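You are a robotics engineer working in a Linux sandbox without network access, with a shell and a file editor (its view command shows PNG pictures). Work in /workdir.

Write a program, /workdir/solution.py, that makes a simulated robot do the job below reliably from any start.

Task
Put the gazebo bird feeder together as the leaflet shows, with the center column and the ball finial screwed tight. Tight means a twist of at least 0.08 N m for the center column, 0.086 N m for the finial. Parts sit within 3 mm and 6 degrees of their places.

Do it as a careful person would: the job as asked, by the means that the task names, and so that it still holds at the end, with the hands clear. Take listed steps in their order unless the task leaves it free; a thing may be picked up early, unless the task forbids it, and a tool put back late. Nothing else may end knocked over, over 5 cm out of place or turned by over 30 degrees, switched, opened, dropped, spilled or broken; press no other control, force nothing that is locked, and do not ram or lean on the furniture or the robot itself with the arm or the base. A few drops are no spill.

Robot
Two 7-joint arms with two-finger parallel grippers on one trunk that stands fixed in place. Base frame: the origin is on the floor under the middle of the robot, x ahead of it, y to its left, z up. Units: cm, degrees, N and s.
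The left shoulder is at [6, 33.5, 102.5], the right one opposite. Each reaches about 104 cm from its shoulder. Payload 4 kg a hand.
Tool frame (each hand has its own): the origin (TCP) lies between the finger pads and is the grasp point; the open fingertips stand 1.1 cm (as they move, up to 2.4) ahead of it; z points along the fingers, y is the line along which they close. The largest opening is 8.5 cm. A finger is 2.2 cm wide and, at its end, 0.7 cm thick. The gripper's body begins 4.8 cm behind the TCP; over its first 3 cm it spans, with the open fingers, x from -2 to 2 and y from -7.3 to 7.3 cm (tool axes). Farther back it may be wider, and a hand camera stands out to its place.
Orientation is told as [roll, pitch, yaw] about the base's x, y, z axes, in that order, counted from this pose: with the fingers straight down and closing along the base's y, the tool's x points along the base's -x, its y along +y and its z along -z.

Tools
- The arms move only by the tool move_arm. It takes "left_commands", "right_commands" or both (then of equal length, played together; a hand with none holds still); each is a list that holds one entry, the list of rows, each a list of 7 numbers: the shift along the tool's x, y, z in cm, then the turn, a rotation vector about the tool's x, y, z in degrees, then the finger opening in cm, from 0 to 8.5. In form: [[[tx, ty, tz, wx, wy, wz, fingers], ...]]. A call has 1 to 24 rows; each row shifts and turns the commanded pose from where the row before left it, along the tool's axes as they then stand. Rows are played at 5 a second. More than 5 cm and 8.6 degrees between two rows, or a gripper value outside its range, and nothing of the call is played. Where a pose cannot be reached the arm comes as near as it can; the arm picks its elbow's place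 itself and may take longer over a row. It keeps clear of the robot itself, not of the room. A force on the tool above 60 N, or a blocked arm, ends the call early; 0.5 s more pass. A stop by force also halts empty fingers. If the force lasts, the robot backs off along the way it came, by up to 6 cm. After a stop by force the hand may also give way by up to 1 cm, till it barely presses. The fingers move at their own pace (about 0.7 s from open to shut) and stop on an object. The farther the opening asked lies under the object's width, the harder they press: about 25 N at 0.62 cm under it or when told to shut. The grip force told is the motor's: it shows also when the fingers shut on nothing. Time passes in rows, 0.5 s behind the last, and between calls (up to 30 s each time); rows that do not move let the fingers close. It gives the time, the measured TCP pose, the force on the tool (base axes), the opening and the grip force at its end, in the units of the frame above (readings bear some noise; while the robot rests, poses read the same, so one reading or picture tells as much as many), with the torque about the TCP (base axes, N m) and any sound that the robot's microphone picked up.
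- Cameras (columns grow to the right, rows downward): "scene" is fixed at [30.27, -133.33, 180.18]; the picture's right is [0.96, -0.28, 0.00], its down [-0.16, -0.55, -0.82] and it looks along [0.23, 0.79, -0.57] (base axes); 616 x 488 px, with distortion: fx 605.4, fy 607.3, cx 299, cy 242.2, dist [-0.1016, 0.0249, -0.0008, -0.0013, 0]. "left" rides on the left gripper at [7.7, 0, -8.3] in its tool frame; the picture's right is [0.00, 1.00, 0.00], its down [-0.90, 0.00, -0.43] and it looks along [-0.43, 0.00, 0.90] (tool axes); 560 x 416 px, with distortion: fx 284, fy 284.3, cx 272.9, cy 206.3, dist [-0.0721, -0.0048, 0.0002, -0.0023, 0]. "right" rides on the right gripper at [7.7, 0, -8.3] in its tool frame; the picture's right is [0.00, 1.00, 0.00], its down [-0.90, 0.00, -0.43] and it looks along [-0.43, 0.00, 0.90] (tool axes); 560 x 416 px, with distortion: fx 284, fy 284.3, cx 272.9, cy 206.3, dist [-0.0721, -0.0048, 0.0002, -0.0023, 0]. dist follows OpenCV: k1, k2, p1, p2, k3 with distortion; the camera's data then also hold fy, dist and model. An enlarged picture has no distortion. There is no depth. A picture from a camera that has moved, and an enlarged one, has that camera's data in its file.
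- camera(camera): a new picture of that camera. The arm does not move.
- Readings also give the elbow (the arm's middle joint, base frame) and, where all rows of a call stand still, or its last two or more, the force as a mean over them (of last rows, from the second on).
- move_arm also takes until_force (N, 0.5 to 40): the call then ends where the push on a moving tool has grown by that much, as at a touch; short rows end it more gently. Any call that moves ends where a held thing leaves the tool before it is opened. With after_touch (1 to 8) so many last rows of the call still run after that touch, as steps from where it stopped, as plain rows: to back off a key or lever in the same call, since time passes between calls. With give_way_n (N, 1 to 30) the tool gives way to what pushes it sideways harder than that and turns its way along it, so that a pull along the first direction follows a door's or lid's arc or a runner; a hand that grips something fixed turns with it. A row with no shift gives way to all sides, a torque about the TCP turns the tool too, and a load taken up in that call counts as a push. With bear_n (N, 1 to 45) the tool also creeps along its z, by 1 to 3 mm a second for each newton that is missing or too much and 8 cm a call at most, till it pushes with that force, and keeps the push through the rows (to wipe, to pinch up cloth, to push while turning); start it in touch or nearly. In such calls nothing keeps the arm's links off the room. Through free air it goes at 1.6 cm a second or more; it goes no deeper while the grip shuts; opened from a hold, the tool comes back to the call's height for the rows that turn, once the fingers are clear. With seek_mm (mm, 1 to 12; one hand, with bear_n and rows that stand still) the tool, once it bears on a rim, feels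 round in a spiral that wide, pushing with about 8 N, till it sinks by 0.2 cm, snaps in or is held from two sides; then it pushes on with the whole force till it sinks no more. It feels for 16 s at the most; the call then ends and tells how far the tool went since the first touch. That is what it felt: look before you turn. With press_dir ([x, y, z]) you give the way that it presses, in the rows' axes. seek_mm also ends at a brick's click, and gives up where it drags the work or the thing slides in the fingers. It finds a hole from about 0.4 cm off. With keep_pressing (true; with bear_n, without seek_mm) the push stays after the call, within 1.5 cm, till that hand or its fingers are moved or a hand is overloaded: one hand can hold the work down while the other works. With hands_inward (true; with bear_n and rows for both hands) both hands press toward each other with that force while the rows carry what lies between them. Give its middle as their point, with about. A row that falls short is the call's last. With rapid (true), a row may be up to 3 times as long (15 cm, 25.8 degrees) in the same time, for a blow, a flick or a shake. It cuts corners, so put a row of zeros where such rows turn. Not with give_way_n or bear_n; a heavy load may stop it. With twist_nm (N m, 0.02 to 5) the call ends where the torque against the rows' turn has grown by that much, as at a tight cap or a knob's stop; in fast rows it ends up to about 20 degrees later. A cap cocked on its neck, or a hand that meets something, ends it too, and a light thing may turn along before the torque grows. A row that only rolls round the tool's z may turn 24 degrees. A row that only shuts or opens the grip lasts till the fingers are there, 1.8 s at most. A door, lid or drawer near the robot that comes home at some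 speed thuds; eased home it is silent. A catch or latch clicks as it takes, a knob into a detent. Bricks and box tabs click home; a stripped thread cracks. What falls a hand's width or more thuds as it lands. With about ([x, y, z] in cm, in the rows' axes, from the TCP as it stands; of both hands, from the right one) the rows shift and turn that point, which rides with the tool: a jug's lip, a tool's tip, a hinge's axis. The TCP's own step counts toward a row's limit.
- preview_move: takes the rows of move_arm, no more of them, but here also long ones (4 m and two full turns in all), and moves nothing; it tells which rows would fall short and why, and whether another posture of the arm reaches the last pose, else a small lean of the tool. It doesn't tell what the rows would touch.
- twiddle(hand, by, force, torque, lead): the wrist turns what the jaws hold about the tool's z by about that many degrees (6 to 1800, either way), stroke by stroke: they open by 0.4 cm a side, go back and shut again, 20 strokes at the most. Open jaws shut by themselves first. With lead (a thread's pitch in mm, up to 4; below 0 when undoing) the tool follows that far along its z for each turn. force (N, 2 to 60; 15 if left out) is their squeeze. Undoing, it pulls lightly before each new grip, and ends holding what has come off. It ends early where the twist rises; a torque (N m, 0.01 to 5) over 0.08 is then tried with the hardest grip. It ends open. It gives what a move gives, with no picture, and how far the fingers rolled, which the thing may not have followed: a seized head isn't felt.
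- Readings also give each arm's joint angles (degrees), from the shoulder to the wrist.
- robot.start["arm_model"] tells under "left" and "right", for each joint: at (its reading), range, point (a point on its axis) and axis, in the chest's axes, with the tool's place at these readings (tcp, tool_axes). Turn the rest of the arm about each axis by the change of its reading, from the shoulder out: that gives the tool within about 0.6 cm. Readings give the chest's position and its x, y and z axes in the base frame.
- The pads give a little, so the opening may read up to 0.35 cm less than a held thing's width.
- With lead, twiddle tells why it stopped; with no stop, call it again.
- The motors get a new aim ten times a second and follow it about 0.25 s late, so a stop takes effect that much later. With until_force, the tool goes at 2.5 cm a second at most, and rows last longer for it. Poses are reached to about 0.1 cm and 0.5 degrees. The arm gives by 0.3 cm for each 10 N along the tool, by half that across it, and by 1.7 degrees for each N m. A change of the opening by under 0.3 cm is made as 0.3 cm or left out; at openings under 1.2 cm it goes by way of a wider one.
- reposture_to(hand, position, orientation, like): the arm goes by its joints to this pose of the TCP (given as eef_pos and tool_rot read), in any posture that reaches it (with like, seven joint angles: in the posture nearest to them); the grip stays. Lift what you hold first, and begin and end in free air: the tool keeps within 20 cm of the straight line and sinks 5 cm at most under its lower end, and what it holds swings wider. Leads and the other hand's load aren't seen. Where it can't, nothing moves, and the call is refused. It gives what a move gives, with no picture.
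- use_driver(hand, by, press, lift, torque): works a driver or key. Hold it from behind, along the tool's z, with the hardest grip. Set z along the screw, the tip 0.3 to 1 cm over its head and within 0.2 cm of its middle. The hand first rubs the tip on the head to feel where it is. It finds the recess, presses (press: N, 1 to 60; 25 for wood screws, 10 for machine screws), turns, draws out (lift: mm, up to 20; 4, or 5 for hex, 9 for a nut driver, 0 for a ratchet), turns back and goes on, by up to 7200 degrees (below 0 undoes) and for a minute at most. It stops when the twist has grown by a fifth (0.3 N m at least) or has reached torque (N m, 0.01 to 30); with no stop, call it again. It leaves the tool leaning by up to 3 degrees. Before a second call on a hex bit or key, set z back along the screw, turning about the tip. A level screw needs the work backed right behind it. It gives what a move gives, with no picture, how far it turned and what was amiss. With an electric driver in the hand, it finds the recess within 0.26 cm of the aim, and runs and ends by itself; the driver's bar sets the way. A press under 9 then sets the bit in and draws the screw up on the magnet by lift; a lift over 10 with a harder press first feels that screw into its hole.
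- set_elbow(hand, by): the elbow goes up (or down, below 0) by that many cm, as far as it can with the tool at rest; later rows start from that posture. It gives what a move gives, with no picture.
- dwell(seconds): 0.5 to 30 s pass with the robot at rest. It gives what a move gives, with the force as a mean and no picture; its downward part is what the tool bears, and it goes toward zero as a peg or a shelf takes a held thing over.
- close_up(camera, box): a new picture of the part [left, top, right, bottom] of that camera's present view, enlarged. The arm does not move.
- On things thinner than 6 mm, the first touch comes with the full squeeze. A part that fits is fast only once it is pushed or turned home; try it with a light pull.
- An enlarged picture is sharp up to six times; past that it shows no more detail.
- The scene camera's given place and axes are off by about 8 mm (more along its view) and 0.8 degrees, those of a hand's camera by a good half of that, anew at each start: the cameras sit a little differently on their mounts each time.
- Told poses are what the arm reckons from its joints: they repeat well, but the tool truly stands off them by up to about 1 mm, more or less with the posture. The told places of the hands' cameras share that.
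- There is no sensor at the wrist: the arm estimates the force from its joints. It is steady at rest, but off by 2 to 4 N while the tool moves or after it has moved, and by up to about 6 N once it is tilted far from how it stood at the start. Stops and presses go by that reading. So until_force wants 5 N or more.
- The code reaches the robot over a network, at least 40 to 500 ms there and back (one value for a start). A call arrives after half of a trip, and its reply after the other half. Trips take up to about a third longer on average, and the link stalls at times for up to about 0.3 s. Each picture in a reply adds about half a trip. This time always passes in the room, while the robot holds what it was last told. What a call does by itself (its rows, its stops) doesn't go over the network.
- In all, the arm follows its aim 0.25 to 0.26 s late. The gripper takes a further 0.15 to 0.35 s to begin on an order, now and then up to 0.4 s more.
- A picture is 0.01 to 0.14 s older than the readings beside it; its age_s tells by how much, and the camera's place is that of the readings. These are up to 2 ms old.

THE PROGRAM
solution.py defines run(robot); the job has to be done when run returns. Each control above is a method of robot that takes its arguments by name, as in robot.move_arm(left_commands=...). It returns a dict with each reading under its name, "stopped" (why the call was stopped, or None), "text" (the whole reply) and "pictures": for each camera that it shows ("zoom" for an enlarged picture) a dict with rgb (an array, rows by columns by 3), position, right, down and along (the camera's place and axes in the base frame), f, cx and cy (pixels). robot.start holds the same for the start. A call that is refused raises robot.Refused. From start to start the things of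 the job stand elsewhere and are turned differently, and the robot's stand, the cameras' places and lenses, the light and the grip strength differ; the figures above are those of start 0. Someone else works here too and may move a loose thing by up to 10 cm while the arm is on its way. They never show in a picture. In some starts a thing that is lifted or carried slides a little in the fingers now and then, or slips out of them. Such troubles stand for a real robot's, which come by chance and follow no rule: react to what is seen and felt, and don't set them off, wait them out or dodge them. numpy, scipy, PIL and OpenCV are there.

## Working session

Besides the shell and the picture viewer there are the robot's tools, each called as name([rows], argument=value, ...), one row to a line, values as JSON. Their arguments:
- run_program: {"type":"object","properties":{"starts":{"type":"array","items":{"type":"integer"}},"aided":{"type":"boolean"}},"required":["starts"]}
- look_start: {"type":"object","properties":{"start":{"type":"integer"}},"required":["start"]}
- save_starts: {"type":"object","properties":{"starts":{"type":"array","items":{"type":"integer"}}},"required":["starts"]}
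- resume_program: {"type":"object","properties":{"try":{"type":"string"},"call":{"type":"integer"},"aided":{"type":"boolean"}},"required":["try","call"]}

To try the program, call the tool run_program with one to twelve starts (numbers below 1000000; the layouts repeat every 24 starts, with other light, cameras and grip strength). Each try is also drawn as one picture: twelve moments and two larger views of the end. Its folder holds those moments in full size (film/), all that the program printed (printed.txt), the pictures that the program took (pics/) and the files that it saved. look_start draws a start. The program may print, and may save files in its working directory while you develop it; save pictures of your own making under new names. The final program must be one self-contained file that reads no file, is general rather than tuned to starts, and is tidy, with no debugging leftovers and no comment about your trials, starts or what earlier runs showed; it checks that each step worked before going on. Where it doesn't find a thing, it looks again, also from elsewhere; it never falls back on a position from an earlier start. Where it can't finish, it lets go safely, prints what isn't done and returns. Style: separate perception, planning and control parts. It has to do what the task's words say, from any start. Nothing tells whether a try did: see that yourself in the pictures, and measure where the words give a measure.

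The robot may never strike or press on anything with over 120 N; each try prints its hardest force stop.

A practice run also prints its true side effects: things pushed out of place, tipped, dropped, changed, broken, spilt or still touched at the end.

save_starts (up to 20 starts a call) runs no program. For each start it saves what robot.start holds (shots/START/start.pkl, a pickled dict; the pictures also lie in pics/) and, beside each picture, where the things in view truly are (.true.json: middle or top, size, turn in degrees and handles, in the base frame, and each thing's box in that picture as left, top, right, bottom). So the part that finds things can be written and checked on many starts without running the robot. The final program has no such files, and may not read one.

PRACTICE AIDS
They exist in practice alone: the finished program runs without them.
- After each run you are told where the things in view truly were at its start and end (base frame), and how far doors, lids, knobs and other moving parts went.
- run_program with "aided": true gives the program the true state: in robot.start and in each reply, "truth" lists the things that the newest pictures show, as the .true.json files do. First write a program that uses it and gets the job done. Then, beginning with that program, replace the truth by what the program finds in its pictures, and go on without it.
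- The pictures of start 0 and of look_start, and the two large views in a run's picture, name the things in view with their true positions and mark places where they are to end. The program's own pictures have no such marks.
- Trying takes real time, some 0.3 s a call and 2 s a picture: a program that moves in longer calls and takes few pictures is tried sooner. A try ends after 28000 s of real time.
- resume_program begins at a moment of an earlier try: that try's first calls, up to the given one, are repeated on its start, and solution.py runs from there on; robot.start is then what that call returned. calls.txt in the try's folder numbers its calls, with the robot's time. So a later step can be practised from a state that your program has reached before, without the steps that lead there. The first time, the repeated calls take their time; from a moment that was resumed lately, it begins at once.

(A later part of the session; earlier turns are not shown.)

run_program(starts=[219,226,227,230,233,235,236,237], aided=false)

```text
start 219: the program ran to its end; ended at 2064 s after 958 calls; force stops 0; side effects: none; picture: runs/059_start219/film.png
truly, at the start (base frame, cm): feeder base middle [68.1, 0.2, 75.3], turned -94.0 degrees; gazebo post middle [56.6, 29.1, 80.0], turned -96.0 degrees; gazebo post middle [56.1, 24.8, 80.0], turned -96.0 degrees; gazebo post middle [55.7, 20.4, 80.0], turned -96.0 degrees; shingle roof middle [76.4, 24.5, 78.7], turned 2.0 degrees; gazebo post middle [60.8, 28.7, 80.0], turned -96.0 degrees; gazebo post middle [60.3, 24.3, 80.0], turned -96.0 degrees; gazebo post middle [59.9, 20.0, 80.0], turned -96.0 degrees; eave ring middle [77.8, -33.6, 74.7], turned 161.0 degrees; seed tube middle [84.0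, -17.6, 78.8], turned -40.0 degrees; gazebo railing middle [54.1, -18.6, 77.3], turned -98.0 degrees; gazebo railing middle [53.2, -24.7, 77.3], turned -98.0 degrees; gazebo railing middle [52.2, -30.8, 77.3], turned -98.0 degrees; gazebo railing middle [58.4, -19.2, 77.3], turned -98.0 degrees; gazebo railing middle [57.5, -25.3, 77.3], turned -98.0 degrees; gazebo railing middle [56.6, -31.5, 77.3], turned -98.0 degrees
truly, at the end (base frame, cm): feeder base middle [62.3, -4.3, 75.3], turned 24.0 degrees; gazebo post middle [61.6, -11.5, 80.6], turned 159.0 degrees; gazebo post middle [68.1, -8.6, 80.6], turned 144.0 degrees; gazebo post middle [55.7, -7.3, 80.6], turned 129.0 degrees; shingle roof middle [62.3, -4.3, 90.1], turned -35.0 degrees; gazebo post middle [63.0, 2.8, 80.6], turned 85.0 degrees; gazebo post middle [56.4, -0.1, 80.6], turned 101.0 degrees; gazebo post middle [68.9, -1.4, 80.6], turned 115.0 degrees; eave ring middle [62.3, -4.4, 85.5], turned -36.0 degrees; seed tube middle [62.3, -4.4, 80.0], turned -118.0 degrees; gazebo railing middle [68.5, -5.0, 77.9], turned -96.0 degrees; gazebo railing middle [56.1, -3.8, 77.9], turned -96.0 degrees; gazebo railing middle [58.7, -9.4, 77.9], turned 144.0 degrees; gazebo railing middle [59.7, 1.3, 77.9], turned 24.0 degrees; gazebo railing middle [65.9, 0.8, 77.9], turned 144.0 degrees; gazebo railing middle [64.9, -10.0, 77.9], turned 25.0 degrees
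Looking again, as the fingers did not close on the eave ring.
The bird feeder is put together.

start 226: the program ran to its end; ended at 1824 s after 874 calls; force stops 0; side effects: none; picture: runs/059_start226/film.png
truly, at the start (base frame, cm): feeder base middle [71.8, 8.9, 75.3], turned 178.0 degrees; gazebo post middle [55.5, 35.5, 80.0], turned -62.0 degrees; gazebo post middle [57.6, 31.6, 80.0], turned -62.0 degrees; gazebo post middle [59.6, 27.7, 80.0], turned -62.0 degrees; shingle roof middle [81.0, 48.1, 78.7], turned -175.0 degrees; gazebo post middle [59.1, 37.5, 80.0], turned -62.0 degrees; gazebo post middle [61.2, 33.6, 80.0], turned -62.0 degrees; gazebo post middle [63.3, 29.8, 80.0], turned -62.0 degrees; eave ring middle [78.2, -29.6, 74.7], turned 0.0 degrees; seed tube middle [77.9, -13.9, 78.8], turned -142.0 degrees; gazebo railing middle [52.8, -8.5, 77.3], turned -86.0 degrees; gazebo railing middle [53.3, -14.7, 77.3], turned -86.0 degrees; gazebo railing middle [53.7, -20.9, 77.3], turned -86.0 degrees; gazebo railing middle [57.2, -8.2, 77.3], turned -86.0 degrees; gazebo railing middle [57.7, -14.4, 77.3], turned -86.0 degrees; gazebo railing middle [58.1, -20.6, 77.3], turned -86.0 degrees
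truly, at the end (base frame, cm): feeder base middle [62.5, 5.8, 75.3], turned -76.0 degrees; gazebo post middle [60.8, 12.9, 80.6], turned -137.0 degrees; gazebo post middle [67.7, 10.8, 80.6], turned -137.0 degrees; gazebo post middle [57.2, 0.9, 80.6], turned -167.0 degrees; shingle roof middle [62.4, 5.9, 90.1], turned 103.0 degrees; gazebo post middle [69.4, 3.8, 80.6], turned -107.0 degrees; gazebo post middle [55.6, 7.9, 80.6], turned -137.0 degrees; gazebo post middle [64.1, -1.2, 80.6], turned -167.0 degrees; eave ring middle [62.4, 5.9, 85.5], turned -136.0 degrees; seed tube middle [62.5, 5.8, 80.0], turned 161.0 degrees; gazebo railing middle [56.4, 4.3, 77.9], turned -76.0 degrees; gazebo railing middle [58.1, 10.3, 77.9], turned -136.0 degrees; gazebo railing middle [60.8, -0.2, 77.9], turned 164.0 degrees; gazebo railing middle [68.6, 7.4, 77.9], turned 104.0 degrees; gazebo railing middle [66.8, 1.3, 77.9], turned -136.0 degrees; gazebo railing middle [64.2, 11.9, 77.9], turned 164.0 degrees
The bird feeder is put together.

start 227: the program ran to its end; ended at 1787 s after 897 calls; force stops 0; side effects: none; picture: runs/059_start227/film.png
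truly, at the start (base frame, cm): feeder base middle [74.5, 7.8, 75.3], turned -175.0 degrees; gazebo post middle [53.7, 31.2, 80.0], turned -94.0 degrees; gazebo post middle [53.4, 26.8, 80.0], turned -94.0 degrees; gazebo post middle [53.1, 22.4, 80.0], turned -94.0 degrees; shingle roof middle [76.9, 36.7, 78.7], turned -60.0 degrees; gazebo post middle [57.9, 30.9, 80.0], turned -94.0 degrees; gazebo post middle [57.6, 26.5, 80.0], turned -94.0 degrees; gazebo post middle [57.3, 22.1, 80.0], turned -94.0 degrees; eave ring middle [77.6, -33.8, 74.7], turned -157.0 degrees; seed tube middle [76.7, -8.0, 78.8], turned -30.0 degrees; gazebo railing middle [52.9, -13.9, 77.3], turned -81.0 degrees; gazebo railing middle [53.8, -20.0, 77.3], turned -81.0 degrees; gazebo railing middle [54.8, -26.1, 77.3], turned -81.0 degrees; gazebo railing middle [57.2, -13.2, 77.3], turned -81.0 degrees; gazebo railing middle [58.2, -19.3, 77.3], turned -81.0 degrees; gazebo railing middle [59.1, -25.4, 77.3], turned -81.0 degrees
truly, at the end (base frame, cm): feeder base middle [62.1, 0.0, 75.3], turned 146.0 degrees; gazebo post middle [56.1, 4.1, 80.6], turned 41.0 degrees; gazebo post middle [61.5, -7.1, 80.6], turned 40.0 degrees; gazebo post middle [55.6, -3.1, 80.6], turned 26.0 degrees; shingle roof middle [62.2, 0.1, 90.1], turned 26.0 degrees; gazebo post middle [68.0, -4.0, 80.6], turned 41.0 degrees; gazebo post middle [68.6, 3.2, 80.6], turned -20.0 degrees; gazebo post middle [62.6, 7.2, 80.6], turned 10.0 degrees; eave ring middle [62.0, 0.1, 85.5], turned 86.0 degrees; seed tube middle [62.0, 0.1, 80.0], turned 133.0 degrees; gazebo railing middle [58.6, -5.2, 77.9], turned 146.0 degrees; gazebo railing middle [68.3, -0.3, 77.9], turned 86.0 degrees; gazebo railing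 middle [55.8, 0.4, 77.9], turned -94.0 degrees; gazebo railing middle [65.5, 5.3, 77.9], turned 146.0 degrees; gazebo railing middle [59.2, 5.6, 77.9], turned 26.0 degrees; gazebo railing middle [64.8, -5.5, 77.9], turned 26.0 degrees
The bird feeder is put together.

start 230: the program ran to its end; ended at 2071 s after 876 calls; force stops 0; side effects: none; picture: runs/059_start230/film.png
truly, at the start (base frame, cm): feeder base middle [71.5, 4.0, 75.3], turned -90.0 degrees; gazebo post middle [53.6, 29.4, 80.0], turned -98.0 degrees; gazebo post middle [52.9, 25.0, 80.0], turned -98.0 degrees; gazebo post middle [52.3, 20.6, 80.0], turned -98.0 degrees; shingle roof middle [78.2, 35.7, 78.7], turned -105.0 degrees; gazebo post middle [57.7, 28.7, 80.0], turned -98.0 degrees; gazebo post middle [57.1, 24.4, 80.0], turned -98.0 degrees; gazebo post middle [56.5, 20.0, 80.0], turned -98.0 degrees; eave ring middle [78.4, -20.7, 74.7], turned 133.0 degrees; seed tube middle [86.1, 4.8, 78.8], turned -162.0 degrees; gazebo railing middle [52.9, -12.3, 77.3], turned -83.0 degrees; gazebo railing middle [53.7, -18.4, 77.3], turned -83.0 degrees; gazebo railing middle [54.4, -24.6, 77.3], turned -83.0 degrees; gazebo railing middle [57.3, -11.7, 77.3], turned -83.0 degrees; gazebo railing middle [58.0, -17.9, 77.3], turned -83.0 degrees; gazebo railing middle [58.8, -24.1, 77.3], turned -83.0 degrees
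truly, at the end (base frame, cm): feeder base middle [61.7, 1.7, 75.3], turned -30.0 degrees; gazebo post middle [53.6, 29.3, 80.0], turned -98.0 degrees; gazebo post middle [52.9, 25.0, 80.0], turned -98.0 degrees; gazebo post middle [52.3, 20.6, 80.0], turned -98.0 degrees; shingle roof middle [78.2, 35.7, 78.7], turned -105.0 degrees; gazebo post middle [57.7, 28.7, 80.0], turned -98.0 degrees; gazebo post middle [57.1, 24.4, 80.0], turned -98.0 degrees; gazebo post middle [56.5, 20.0, 80.0], turned -98.0 degrees; eave ring middle [78.4, -20.7, 74.7], turned 133.0 degrees; seed tube middle [61.7, 1.7, 80.0], turned -156.0 degrees; gazebo railing middle [68.6, 17.3, 76.7], turned 149.0 degrees; gazebo railing middle [58.5, 7.1, 77.9], turned 31.0 degrees; gazebo railing middle [58.6, -3.7, 77.9], turned -29.0 degrees; gazebo railing middle [64.8, -3.8, 77.9], turned 31.0 degrees; gazebo railing middle [55.5, 1.6, 77.9], turned -90.0 degrees; gazebo railing middle [64.8, 7.1, 77.9], turned 151.0 degrees
Looking again, as the seed tube met something on its way down.
Looking again, as the seed tube sits too badly in the fingers.
Looking again, as the railing slipped out of the fingers.
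Looking again, as no hand can bring the railing to its seat.
Looking again, as no hand can bring the railing to its seat.
Looking again, as no hand can bring the railing to its seat.
Looking again, as no hand can bring the railing to its seat.
Looking again, as no hand can bring the railing to its seat.
Looking again, as no hand can bring the railing to its seat.
                    ~~~~~~~~~~~~~~~^^
  File "solution.py", line 2142, in plan_fetch
    raise Mishap(f"no hand can bring the {self.step.kind.name} to its seat")
          ~~~~~~^^^^^^^^^^^^^^^^^^^^^^^^^^^^^^^^^^^^^^^^^^^^^^^^^^^^^^^^^^^^
  File "solution.py", line 2284, in mi
    if DEV[k]>6: raise RuntimeError('dev abort')
                 ^^^^^^^^^^^^^^^^^^^^^^^^^^^^^^^
RuntimeError: dev abort

start 233: the program ran to its end; ended at 2412 s after 1175 calls; force stops 0; side effects: none; picture: runs/059_start233/film.png
truly, at the start (base frame, cm): feeder base middle [73.2, 9.3, 75.3], turned 91.0 degrees; gazebo post middle [53.8, 26.1, 80.0], turned -77.0 degrees; gazebo post middle [54.7, 21.8, 80.0], turned -77.0 degrees; gazebo post middle [55.7, 17.5, 80.0], turned -77.0 degrees; shingle roof middle [88.6, 37.2, 78.7], turned -78.0 degrees; gazebo post middle [57.9, 27.0, 80.0], turned -77.0 degrees; gazebo post middle [58.8, 22.7, 80.0], turned -77.0 degrees; gazebo post middle [59.8, 18.4, 80.0], turned -77.0 degrees; eave ring middle [76.7, -25.7, 74.7], turned -80.0 degrees; seed tube middle [66.1, -8.9, 78.8], turned -38.0 degrees; gazebo railing middle [53.8, -7.3, 77.3], turned -88.0 degrees; gazebo railing middle [54.0, -13.5, 77.3], turned -88.0 degrees; gazebo railing middle [54.2, -19.7, 77.3], turned -88.0 degrees; gazebo railing middle [58.2, -7.1, 77.3], turned -88.0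 degrees; gazebo railing middle [58.4, -13.3, 77.3], turned -88.0 degrees; gazebo railing middle [58.6, -19.5, 77.3], turned -88.0 degrees
truly, at the end (base frame, cm): feeder base middle [68.4, 3.3, 75.3], turned 3.0 degrees; gazebo post middle [61.1, 3.0, 80.6], turned -12.0 degrees; gazebo post middle [71.7, 9.7, 80.6], turned 63.0 degrees; gazebo post middle [72.3, -2.7, 80.6], turned -12.0 degrees; shingle roof middle [68.4, 3.3, 90.1], turned -117.0 degrees; gazebo post middle [65.1, -3.1, 80.6], turned 3.0 degrees; gazebo post middle [64.4, 9.3, 80.6], turned 18.0 degrees; gazebo post middle [75.6, 3.7, 80.6], turned -12.0 degrees; eave ring middle [68.3, 3.3, 85.5], turned -57.0 degrees; seed tube middle [68.4, 3.3, 80.0], turned 36.0 degrees; gazebo railing middle [68.0, 9.6, 77.9], turned 3.0 degrees; gazebo railing middle [62.8, 6.1, 77.9], turned 64.0 degrees; gazebo railing middle [74.0, 0.6, 77.9], turned -117.0 degrees; gazebo railing middle [63.2, -0.1, 77.9], turned 123.0 degrees; gazebo railing middle [68.8, -2.9, 77.9], turned 3.0 degrees; gazebo railing middle [73.6, 6.8, 77.9], turned -57.0 degrees
Looking again, as the seed tube slipped out of the fingers.
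Looking again, as the seed tube slipped out of the fingers.
The bird feeder is put together.

start 235: the program ran to its end; ended at 1916 s after 976 calls; force stops 0; side effects: none; picture: runs/059_start235/film.png
truly, at the start (base frame, cm): feeder base middle [77.2, -2.7, 75.3], turned -166.0 degrees; gazebo post middle [54.9, 22.3, 80.0], turned -95.0 degrees; gazebo post middle [54.5, 17.9, 80.0], turned -95.0 degrees; gazebo post middle [54.1, 13.5, 80.0], turned -95.0 degrees; shingle roof middle [78.0, 36.1, 78.7], turned 24.0 degrees; gazebo post middle [59.0, 21.9, 80.0], turned -95.0 degrees; gazebo post middle [58.7, 17.5, 80.0], turned -95.0 degrees; gazebo post middle [58.3, 13.2, 80.0], turned -95.0 degrees; eave ring middle [75.4, -35.7, 74.7], turned 60.0 degrees; seed tube middle [74.6, -19.3, 78.8], turned 79.0 degrees; gazebo railing middle [53.7, -22.5, 77.3], turned -87.0 degrees; gazebo railing middle [54.1, -28.7, 77.3], turned -87.0 degrees; gazebo railing middle [54.4, -34.9, 77.3], turned -87.0 degrees; gazebo railing middle [58.1, -22.3, 77.3], turned -87.0 degrees; gazebo railing middle [58.5, -28.5, 77.3], turned -87.0 degrees; gazebo railing middle [58.8, -34.7, 77.3], turned -87.0 degrees
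truly, at the end (base frame, cm): feeder base middle [62.9, -4.6, 75.3], turned 41.0 degrees; gazebo post middle [64.3, -11.7, 80.6], turned 175.0 degrees; gazebo post middle [56.1, -2.2, 80.6], turned 162.0 degrees; gazebo post middle [61.5, 2.5, 80.6], turned 161.0 degrees; shingle roof middle [62.8, -4.5, 90.1], turned -79.0 degrees; gazebo post middle [57.5, -9.2, 80.6], turned 160.0 degrees; gazebo post middle [68.4, 0.1, 80.6], turned 131.0 degrees; gazebo post middle [69.7, -7.0, 80.6], turned 161.0 degrees; eave ring middle [62.9, -4.6, 85.5], turned -19.0 degrees; seed tube middle [62.8, -4.6, 80.0], turned -22.0 degrees; gazebo railing middle [58.8, 0.1, 77.9], turned -139.0 degrees; gazebo railing middle [64.9, 1.3, 77.9], turned 161.0 degrees; gazebo railing middle [60.8, -10.5, 77.9], turned 161.0 degrees; gazebo railing middle [69.0, -3.3, 77.9], turned -79.0 degrees; gazebo railing middle [56.8, -5.8, 77.9], turned -79.0 degrees; gazebo railing middle [67.0, -9.3, 77.9], turned 41.0 degrees
Looking again, as the finial is not where it was.
The bird feeder is put together.

start 236: the program ran to its end; ended at 1860 s after 915 calls; force stops 0; side effects: none; picture: runs/059_start236/film.png
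truly, at the start (base frame, cm): feeder base middle [75.1, 4.4, 75.3], turned -93.0 degrees; gazebo post middle [54.3, 28.9, 80.0], turned -86.0 degrees; gazebo post middle [54.5, 24.5, 80.0], turned -86.0 degrees; gazebo post middle [54.8, 20.1, 80.0], turned -86.0 degrees; shingle roof middle [76.9, 31.2, 78.7], turned -102.0 degrees; gazebo post middle [58.5, 29.2, 80.0], turned -86.0 degrees; gazebo post middle [58.7, 24.8, 80.0], turned -86.0 degrees; gazebo post middle [59.0, 20.4, 80.0], turned -86.0 degrees; eave ring middle [71.6, -41.1, 74.7], turned 57.0 degrees; seed tube middle [71.0, -14.6, 78.8], turned -75.0 degrees; gazebo railing middle [53.3, -11.0, 77.3], turned -85.0 degrees; gazebo railing middle [53.8, -17.1, 77.3], turned -85.0 degrees; gazebo railing middle [54.4, -23.3, 77.3], turned -85.0 degrees; gazebo railing middle [57.7, -10.6, 77.3], turned -85.0 degrees; gazebo railing middle [58.2, -16.7, 77.3], turned -85.0 degrees; gazebo railing middle [58.8, -22.9, 77.3], turned -85.0 degrees
truly, at the end (base frame, cm): feeder base middle [63.6, 3.2, 75.3], turned 118.0 degrees; gazebo post middle [70.7, 2.9, 80.6], turned -92.0 degrees; gazebo post middle [67.4, 9.3, 80.6], turned -123.0 degrees; gazebo post middle [66.9, -3.2, 80.6], turned -107.0 degrees; shingle roof middle [63.5, 3.1, 90.1], turned -62.0 degrees; gazebo post middle [59.7, -2.9, 80.6], turned -138.0 degrees; gazebo post middle [60.3, 9.7, 80.6], turned -93.0 degrees; gazebo post middle [56.4, 3.6, 80.6], turned -108.0 degrees; eave ring middle [63.6, 3.2, 85.5], turned -2.0 degrees; seed tube middle [63.6, 3.2, 80.0], turned -72.0 degrees; gazebo railing middle [63.3, -3.0, 77.9], turned -2.0 degrees; gazebo railing middle [58.0, 0.3, 77.9], turned -62.0 degrees; gazebo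 railing middle [68.9, -0.1, 77.9], turned -122.0 degrees; gazebo railing middle [69.1, 6.2, 77.9], turned -62.0 degrees; gazebo railing middle [58.3, 6.5, 77.9], turned -122.0 degrees; gazebo railing middle [63.8, 9.5, 77.9], turned 178.0 degrees
The bird feeder is put together.

start 237: the program ran to its end; ended at 1969 s after 983 calls; force stops 0; side effects: none; picture: runs/059_start237/film.png
truly, at the start (base frame, cm): feeder base middle [68.8, 9.7, 75.3], turned -93.0 degrees; gazebo post middle [59.1, 36.7, 80.0], turned -116.0 degrees; gazebo post middle [57.2, 32.7, 80.0], turned -116.0 degrees; gazebo post middle [55.3, 28.7, 80.0], turned -116.0 degrees; shingle roof middle [81.6, 39.6, 78.7], turned 84.0 degrees; gazebo post middle [62.9, 34.8, 80.0], turned -116.0 degrees; gazebo post middle [61.0, 30.9, 80.0], turned -116.0 degrees; gazebo post middle [59.1, 26.9, 80.0], turned -116.0 degrees; eave ring middle [79.1, -28.7, 74.7], turned -159.0 degrees; seed tube middle [88.2, 11.7, 78.8], turned -156.0 degrees; gazebo railing middle [57.1, -12.2, 77.3], turned -98.0 degrees; gazebo railing middle [56.3, -18.3, 77.3], turned -98.0 degrees; gazebo railing middle [55.4, -24.4, 77.3], turned -98.0 degrees; gazebo railing middle [61.4, -12.7, 77.3], turned -98.0 degrees; gazebo railing middle [60.6, -18.9, 77.3], turned -98.0 degrees; gazebo railing middle [59.8, -25.0, 77.3], turned -98.0 degrees
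truly, at the end (base frame, cm): feeder base middle [64.5, 4.9, 75.3], turned -169.0 degrees; gazebo post middle [69.2, -0.6, 80.6], turned 176.0 degrees; gazebo post middle [71.6, 6.3, 80.6], turned -169.0 degrees; gazebo post middle [62.2, -1.9, 80.6], turned 167.0 degrees; shingle roof middle [64.5, 4.9, 90.1], turned 71.0 degrees; gazebo post middle [57.4, 3.5, 80.6], turned 133.0 degrees; gazebo post middle [59.8, 10.3, 80.6], turned 176.0 degrees; gazebo post middle [66.8, 11.7, 80.6], turned 161.0 degrees; eave ring middle [64.5, 4.8, 85.5], turned 131.0 degrees; seed tube middle [64.5, 4.8, 80.0], turned -79.0 degrees; gazebo railing middle [69.1, 9.0, 77.9], turned -48.0 degrees; gazebo railing middle [59.8, 0.7, 77.9], turned -49.0 degrees; gazebo railing middle [70.4, 2.9, 77.9], turned -108.0 degrees; gazebo railing middle [58.6, 6.8, 77.9], turned 71.0 degrees; gazebo railing middle [65.8, -1.3, 77.9], turned -169.0 degrees; gazebo railing middle [63.2, 10.9, 77.9], turned -169.0 degrees
Looking again, as the roof slipped out of the fingers.
The bird feeder is put together.
```

```bash
cd /workdir && ls && ls runs | tail -20 && tail -60 runs/059_start230/log.txt && ls runs/059_start230 | head -100
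```

```text
__pycache__
dev
kin0.py
lib0.py
m1.png
m2.png
m3.png
mk.sh
mont.py
pics
pk.py
runs
shots
solution.py
src
start0
tests
tr.py
056_start207
056_start208
056_start210
056_start214
057_start216
057_start218
057_start219
057_start220
057_start221
057_start222
057_start223
057_start224
059_start219
059_start226
059_start227
059_start230
059_start233
059_start235
059_start236
059_start237
856    look l 271.6
857    l 13r [ 58.    15.99 111.94] 0/27.1/-0.2 F [ 1. -0. -1.] Tz 0.27 g 8.51 0 q [ 31  14   9  83   9  58 -26] t 2025.7  
858    look l 271.6
859    l 20r [ 59.93   9.94 101.93] -135/5.0/-0.2 F [ 1. -1. -1.] Tz 0.16 g 8.51 0 q [ 13  44 -20  48   9  91 107] t 2031.1  
860    look l 271.6
861    l 19r [ 50.02  38.16 109.97] 0/0.1/0.0 F [ 0. -2.  0.] Tz 0.23 g 8.51 0 q [ 2 18 12 76 -4 87 10] t 2036.2  
862    l 7r [ 50.05  38.09 109.99] 38/-7.8/-6.1 F [ 1. -0.  0.] Tz 0.07 g 8.51 0 q [ -1  21  18  72 -15  93 -19] t 2038.7  
863    l 7r [ 50.02  37.98 110.  ] 77/-17.2/-6.1 F [ 1. -1. -0.] Tz 0.12 g 8.51 0 q [ -2  20  25  76 -25  92 -49] t 2040.9  
864    l 7r [ 50.    38.05 110.01] 115/-24.8/0.2 F [ 0. -1.  1.] Tz 0.22 g 8.51 0 q [ -1  16  30  85 -33  86 -80] t 2043.2  
865    l set_elbow [ 50.01  38.05 110.  ] 115/-24.8/0.1 F [ 0. -1.  1.] Tz 0.23 g 8.51 0 q [ -1  16  30  85 -33  86 -80] t 2044.4  [('left hand out of reach, approached as far as the arm can', 'row 1')]
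866    r 9r [ 64.1  -16.12 102.06] -85/4.9/-0.2 F [ 1. -0.  1.] Tz -0.11 g 8.48 0 q [ 24  45  16  44  -6  92 -98] t 2048.0  
867    look r 271.6
868    r 13r [ 57.94 -15.89 111.88] 0/27.1/0.0 F [-0.  1.  1.] Tz 0.0 g 8.48 0 q [ 25  14   1  83  12  58 -28] t 2052.7  
869    look r 271.6
870    r 19r [ 60.04 -10.07 102.07] 135/5.0/-0.2 F [ 1. -2.  2.] Tz -0.02 g 8.48 0 q [ 10  45 -26  48  13  91 105] t 2058.0  
871    look r 271.6
872    r 19r [ 49.94 -38.02 110.03] -0/0.1/-0.2 F [1. 0. 2.] Tz -0.1 g 8.48 0 q [-4 18  4 75 -1 87  8] t 2063.2  
873    r 7r [ 49.95 -37.97 110.06] -38/-7.4/5.7 F [ 1. -1.  1.] Tz 0.04 g 8.48 0 q [ -6  21  10  72 -12  93 -22] t 2065.5  
874    r 7r [ 50.02 -37.98 110.05] -77/-17.7/6.2 F [-0. -0.  1.] Tz 0.1 g 8.48 0 q [ -8  20  16  76 -23  91 -51] t 2067.8  
875    r 7r [ 50.   -37.98 109.91] -115/-24.8/0.0 F [ 1. -1.  1.] Tz 0.03 g 8.48 0 q [ -7  15  22  85 -31  84 -82] t 2070.0  
876    r set_elbow [ 50.01 -38.01 109.88] -115/-24.7/0.0 F [ 1. -1.  1.] Tz 0.04 g 8.48 0 q [ -7  15  22  85 -31  84 -82] t 2071.2  [('right hand out of reach, approached as far as the arm can', 'row 1')]
# take_stock | call 876 real 2435
  confirm leaflet [97.34  1.74 74.14] yaw 7.1 lean [0. 0.] 1.00/457 
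  confirm base [61.75  1.56 73.81] yaw 30.4 lean [0.  0.1] 0.66/5098 
  confirm roof [78.28 35.61 73.78] yaw 15.0 lean [-0.  0.] 0.79/674 
  confirm railing rack [ 55.78 -18.33  73.99] yaw -82.0 lean [0. 0.] 0.82/706 
  confirm post rack [55.05 24.63 73.83] yaw -98.2 lean [-0. -0.] 0.67/1816 
  confirm eave ring [ 78.36 -20.78  74.  ] yaw 73.5 lean [-0.  0.] 0.89/1368 
  confirm finial [ 66.06 -37.99  74.01] yaw -0.0 lean [-0.  0.] 0.67/159 
  confirm railing [68.66 17.2  73.8 ] yaw 149.5 lean [0. 0.] 0.68/423 
# fit_part railing | call 876 real 2437
# make_room | call 876 real 2437
# set_aside railing [68.66 17.2  73.8 ] yaw 149.5 lean [0. 0.] | call 876 real 2442
!!! MISHAP no hand can bring the railing to its seat | call 876
Traceback (most recent call last):
  File "solution.py", line 2316, in run
    else: job.run()
          ~~~~~~~^^
  File "solution.py", line 2214, in run
    self.assemble()
    ~~~~~~~~~~~~~^^
  File "solution.py", line 2196, in assemble
    self.persist(self.fit_part)
    ~~~~~~~~~~~~^^^^^^^^^^^^^^^
  File "solution.py", line 2188, in persist
    return action()
  File "solution.py", line 2275, in g
    out=f(self,*a,**k)
  File "solution.py", line 2153, in fit_part
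    arm = self.fetch(self.plan_fetch(), step.entry)
                     ~~~~~~~~~~~~~~~^^
  File "solution.py", line 2142, in plan_fetch
    raise Mishap(f"no hand can bring the {self.step.kind.name} to its seat")
          ~~~~~~^^^^^^^^^^^^^^^^^^^^^^^^^^^^^^^^^^^^^^^^^^^^^^^^^^^^^^^^^^^^
  File "solution.py", line 2284, in mi
    if DEV[k]>6: raise RuntimeError('dev abort')
                 ^^^^^^^^^^^^^^^^^^^^^^^^^^^^^^^
RuntimeError: dev abort

end real 2442
calls.txt
film
film.png
log.txt
pics
printed.txt
s0036.pkl
s0077.pkl
s0101.pkl
s0230.pkl
s0251.pkl
s0265.pkl
s0270.pkl
s0293.pkl
s0324.pkl
s0448.pkl
s0470.pkl
s0539.pkl
s0581.pkl
s0649.pkl
s0681.pkl
s0723.pkl
s0753.pkl
s0780.pkl
s0806.pkl
s0829.pkl
s0852.pkl
s0876.pkl
solution.py
v0018.pkl
v0020.pkl
v0022.pkl
v0028.pkl
v0030.pkl
v0032.pkl
v0044.pkl
v0058.pkl
v0059.pkl
v0068.pkl
v0082.pkl
v0091.pkl
v0092.pkl
v0095.pkl
v0096.pkl
v0103.pkl
v0104.pkl
v0141.pkl
v0142.pkl
v0163.pkl
v0164.pkl
v0185.pkl
v0186.pkl
v0207.pkl
v0208.pkl
v0229.pkl
v0230.pkl
v0236.pkl
v0246.pkl
v0247.pkl
v0257.pkl
v0259.pkl
v0261.pkl
v0269.pkl
v0270.pkl
v0278.pkl
v0280.pkl
v0282.pkl
v0289.pkl
v0290.pkl
v0297.pkl
v0311.pkl
v0312.pkl
v0316.pkl
v0317.pkl
v0323.pkl
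v0324.pkl
v0329.pkl
v0350.pkl
v0369.pkl
v0370.pkl
v0373.pkl
v0374.pkl
v0379.pkl
v0380.pkl
v0385.pkl
v0386.pkl
v0391.pkl
v0392.pkl
v0397.pkl
v0398.pkl
v0403.pkl
v0404.pkl
v0409.pkl
v0410.pkl
v0415.pkl
v0416.pkl
v0421.pkl
v0422.pkl
v0427.pkl
v0428.pkl
```

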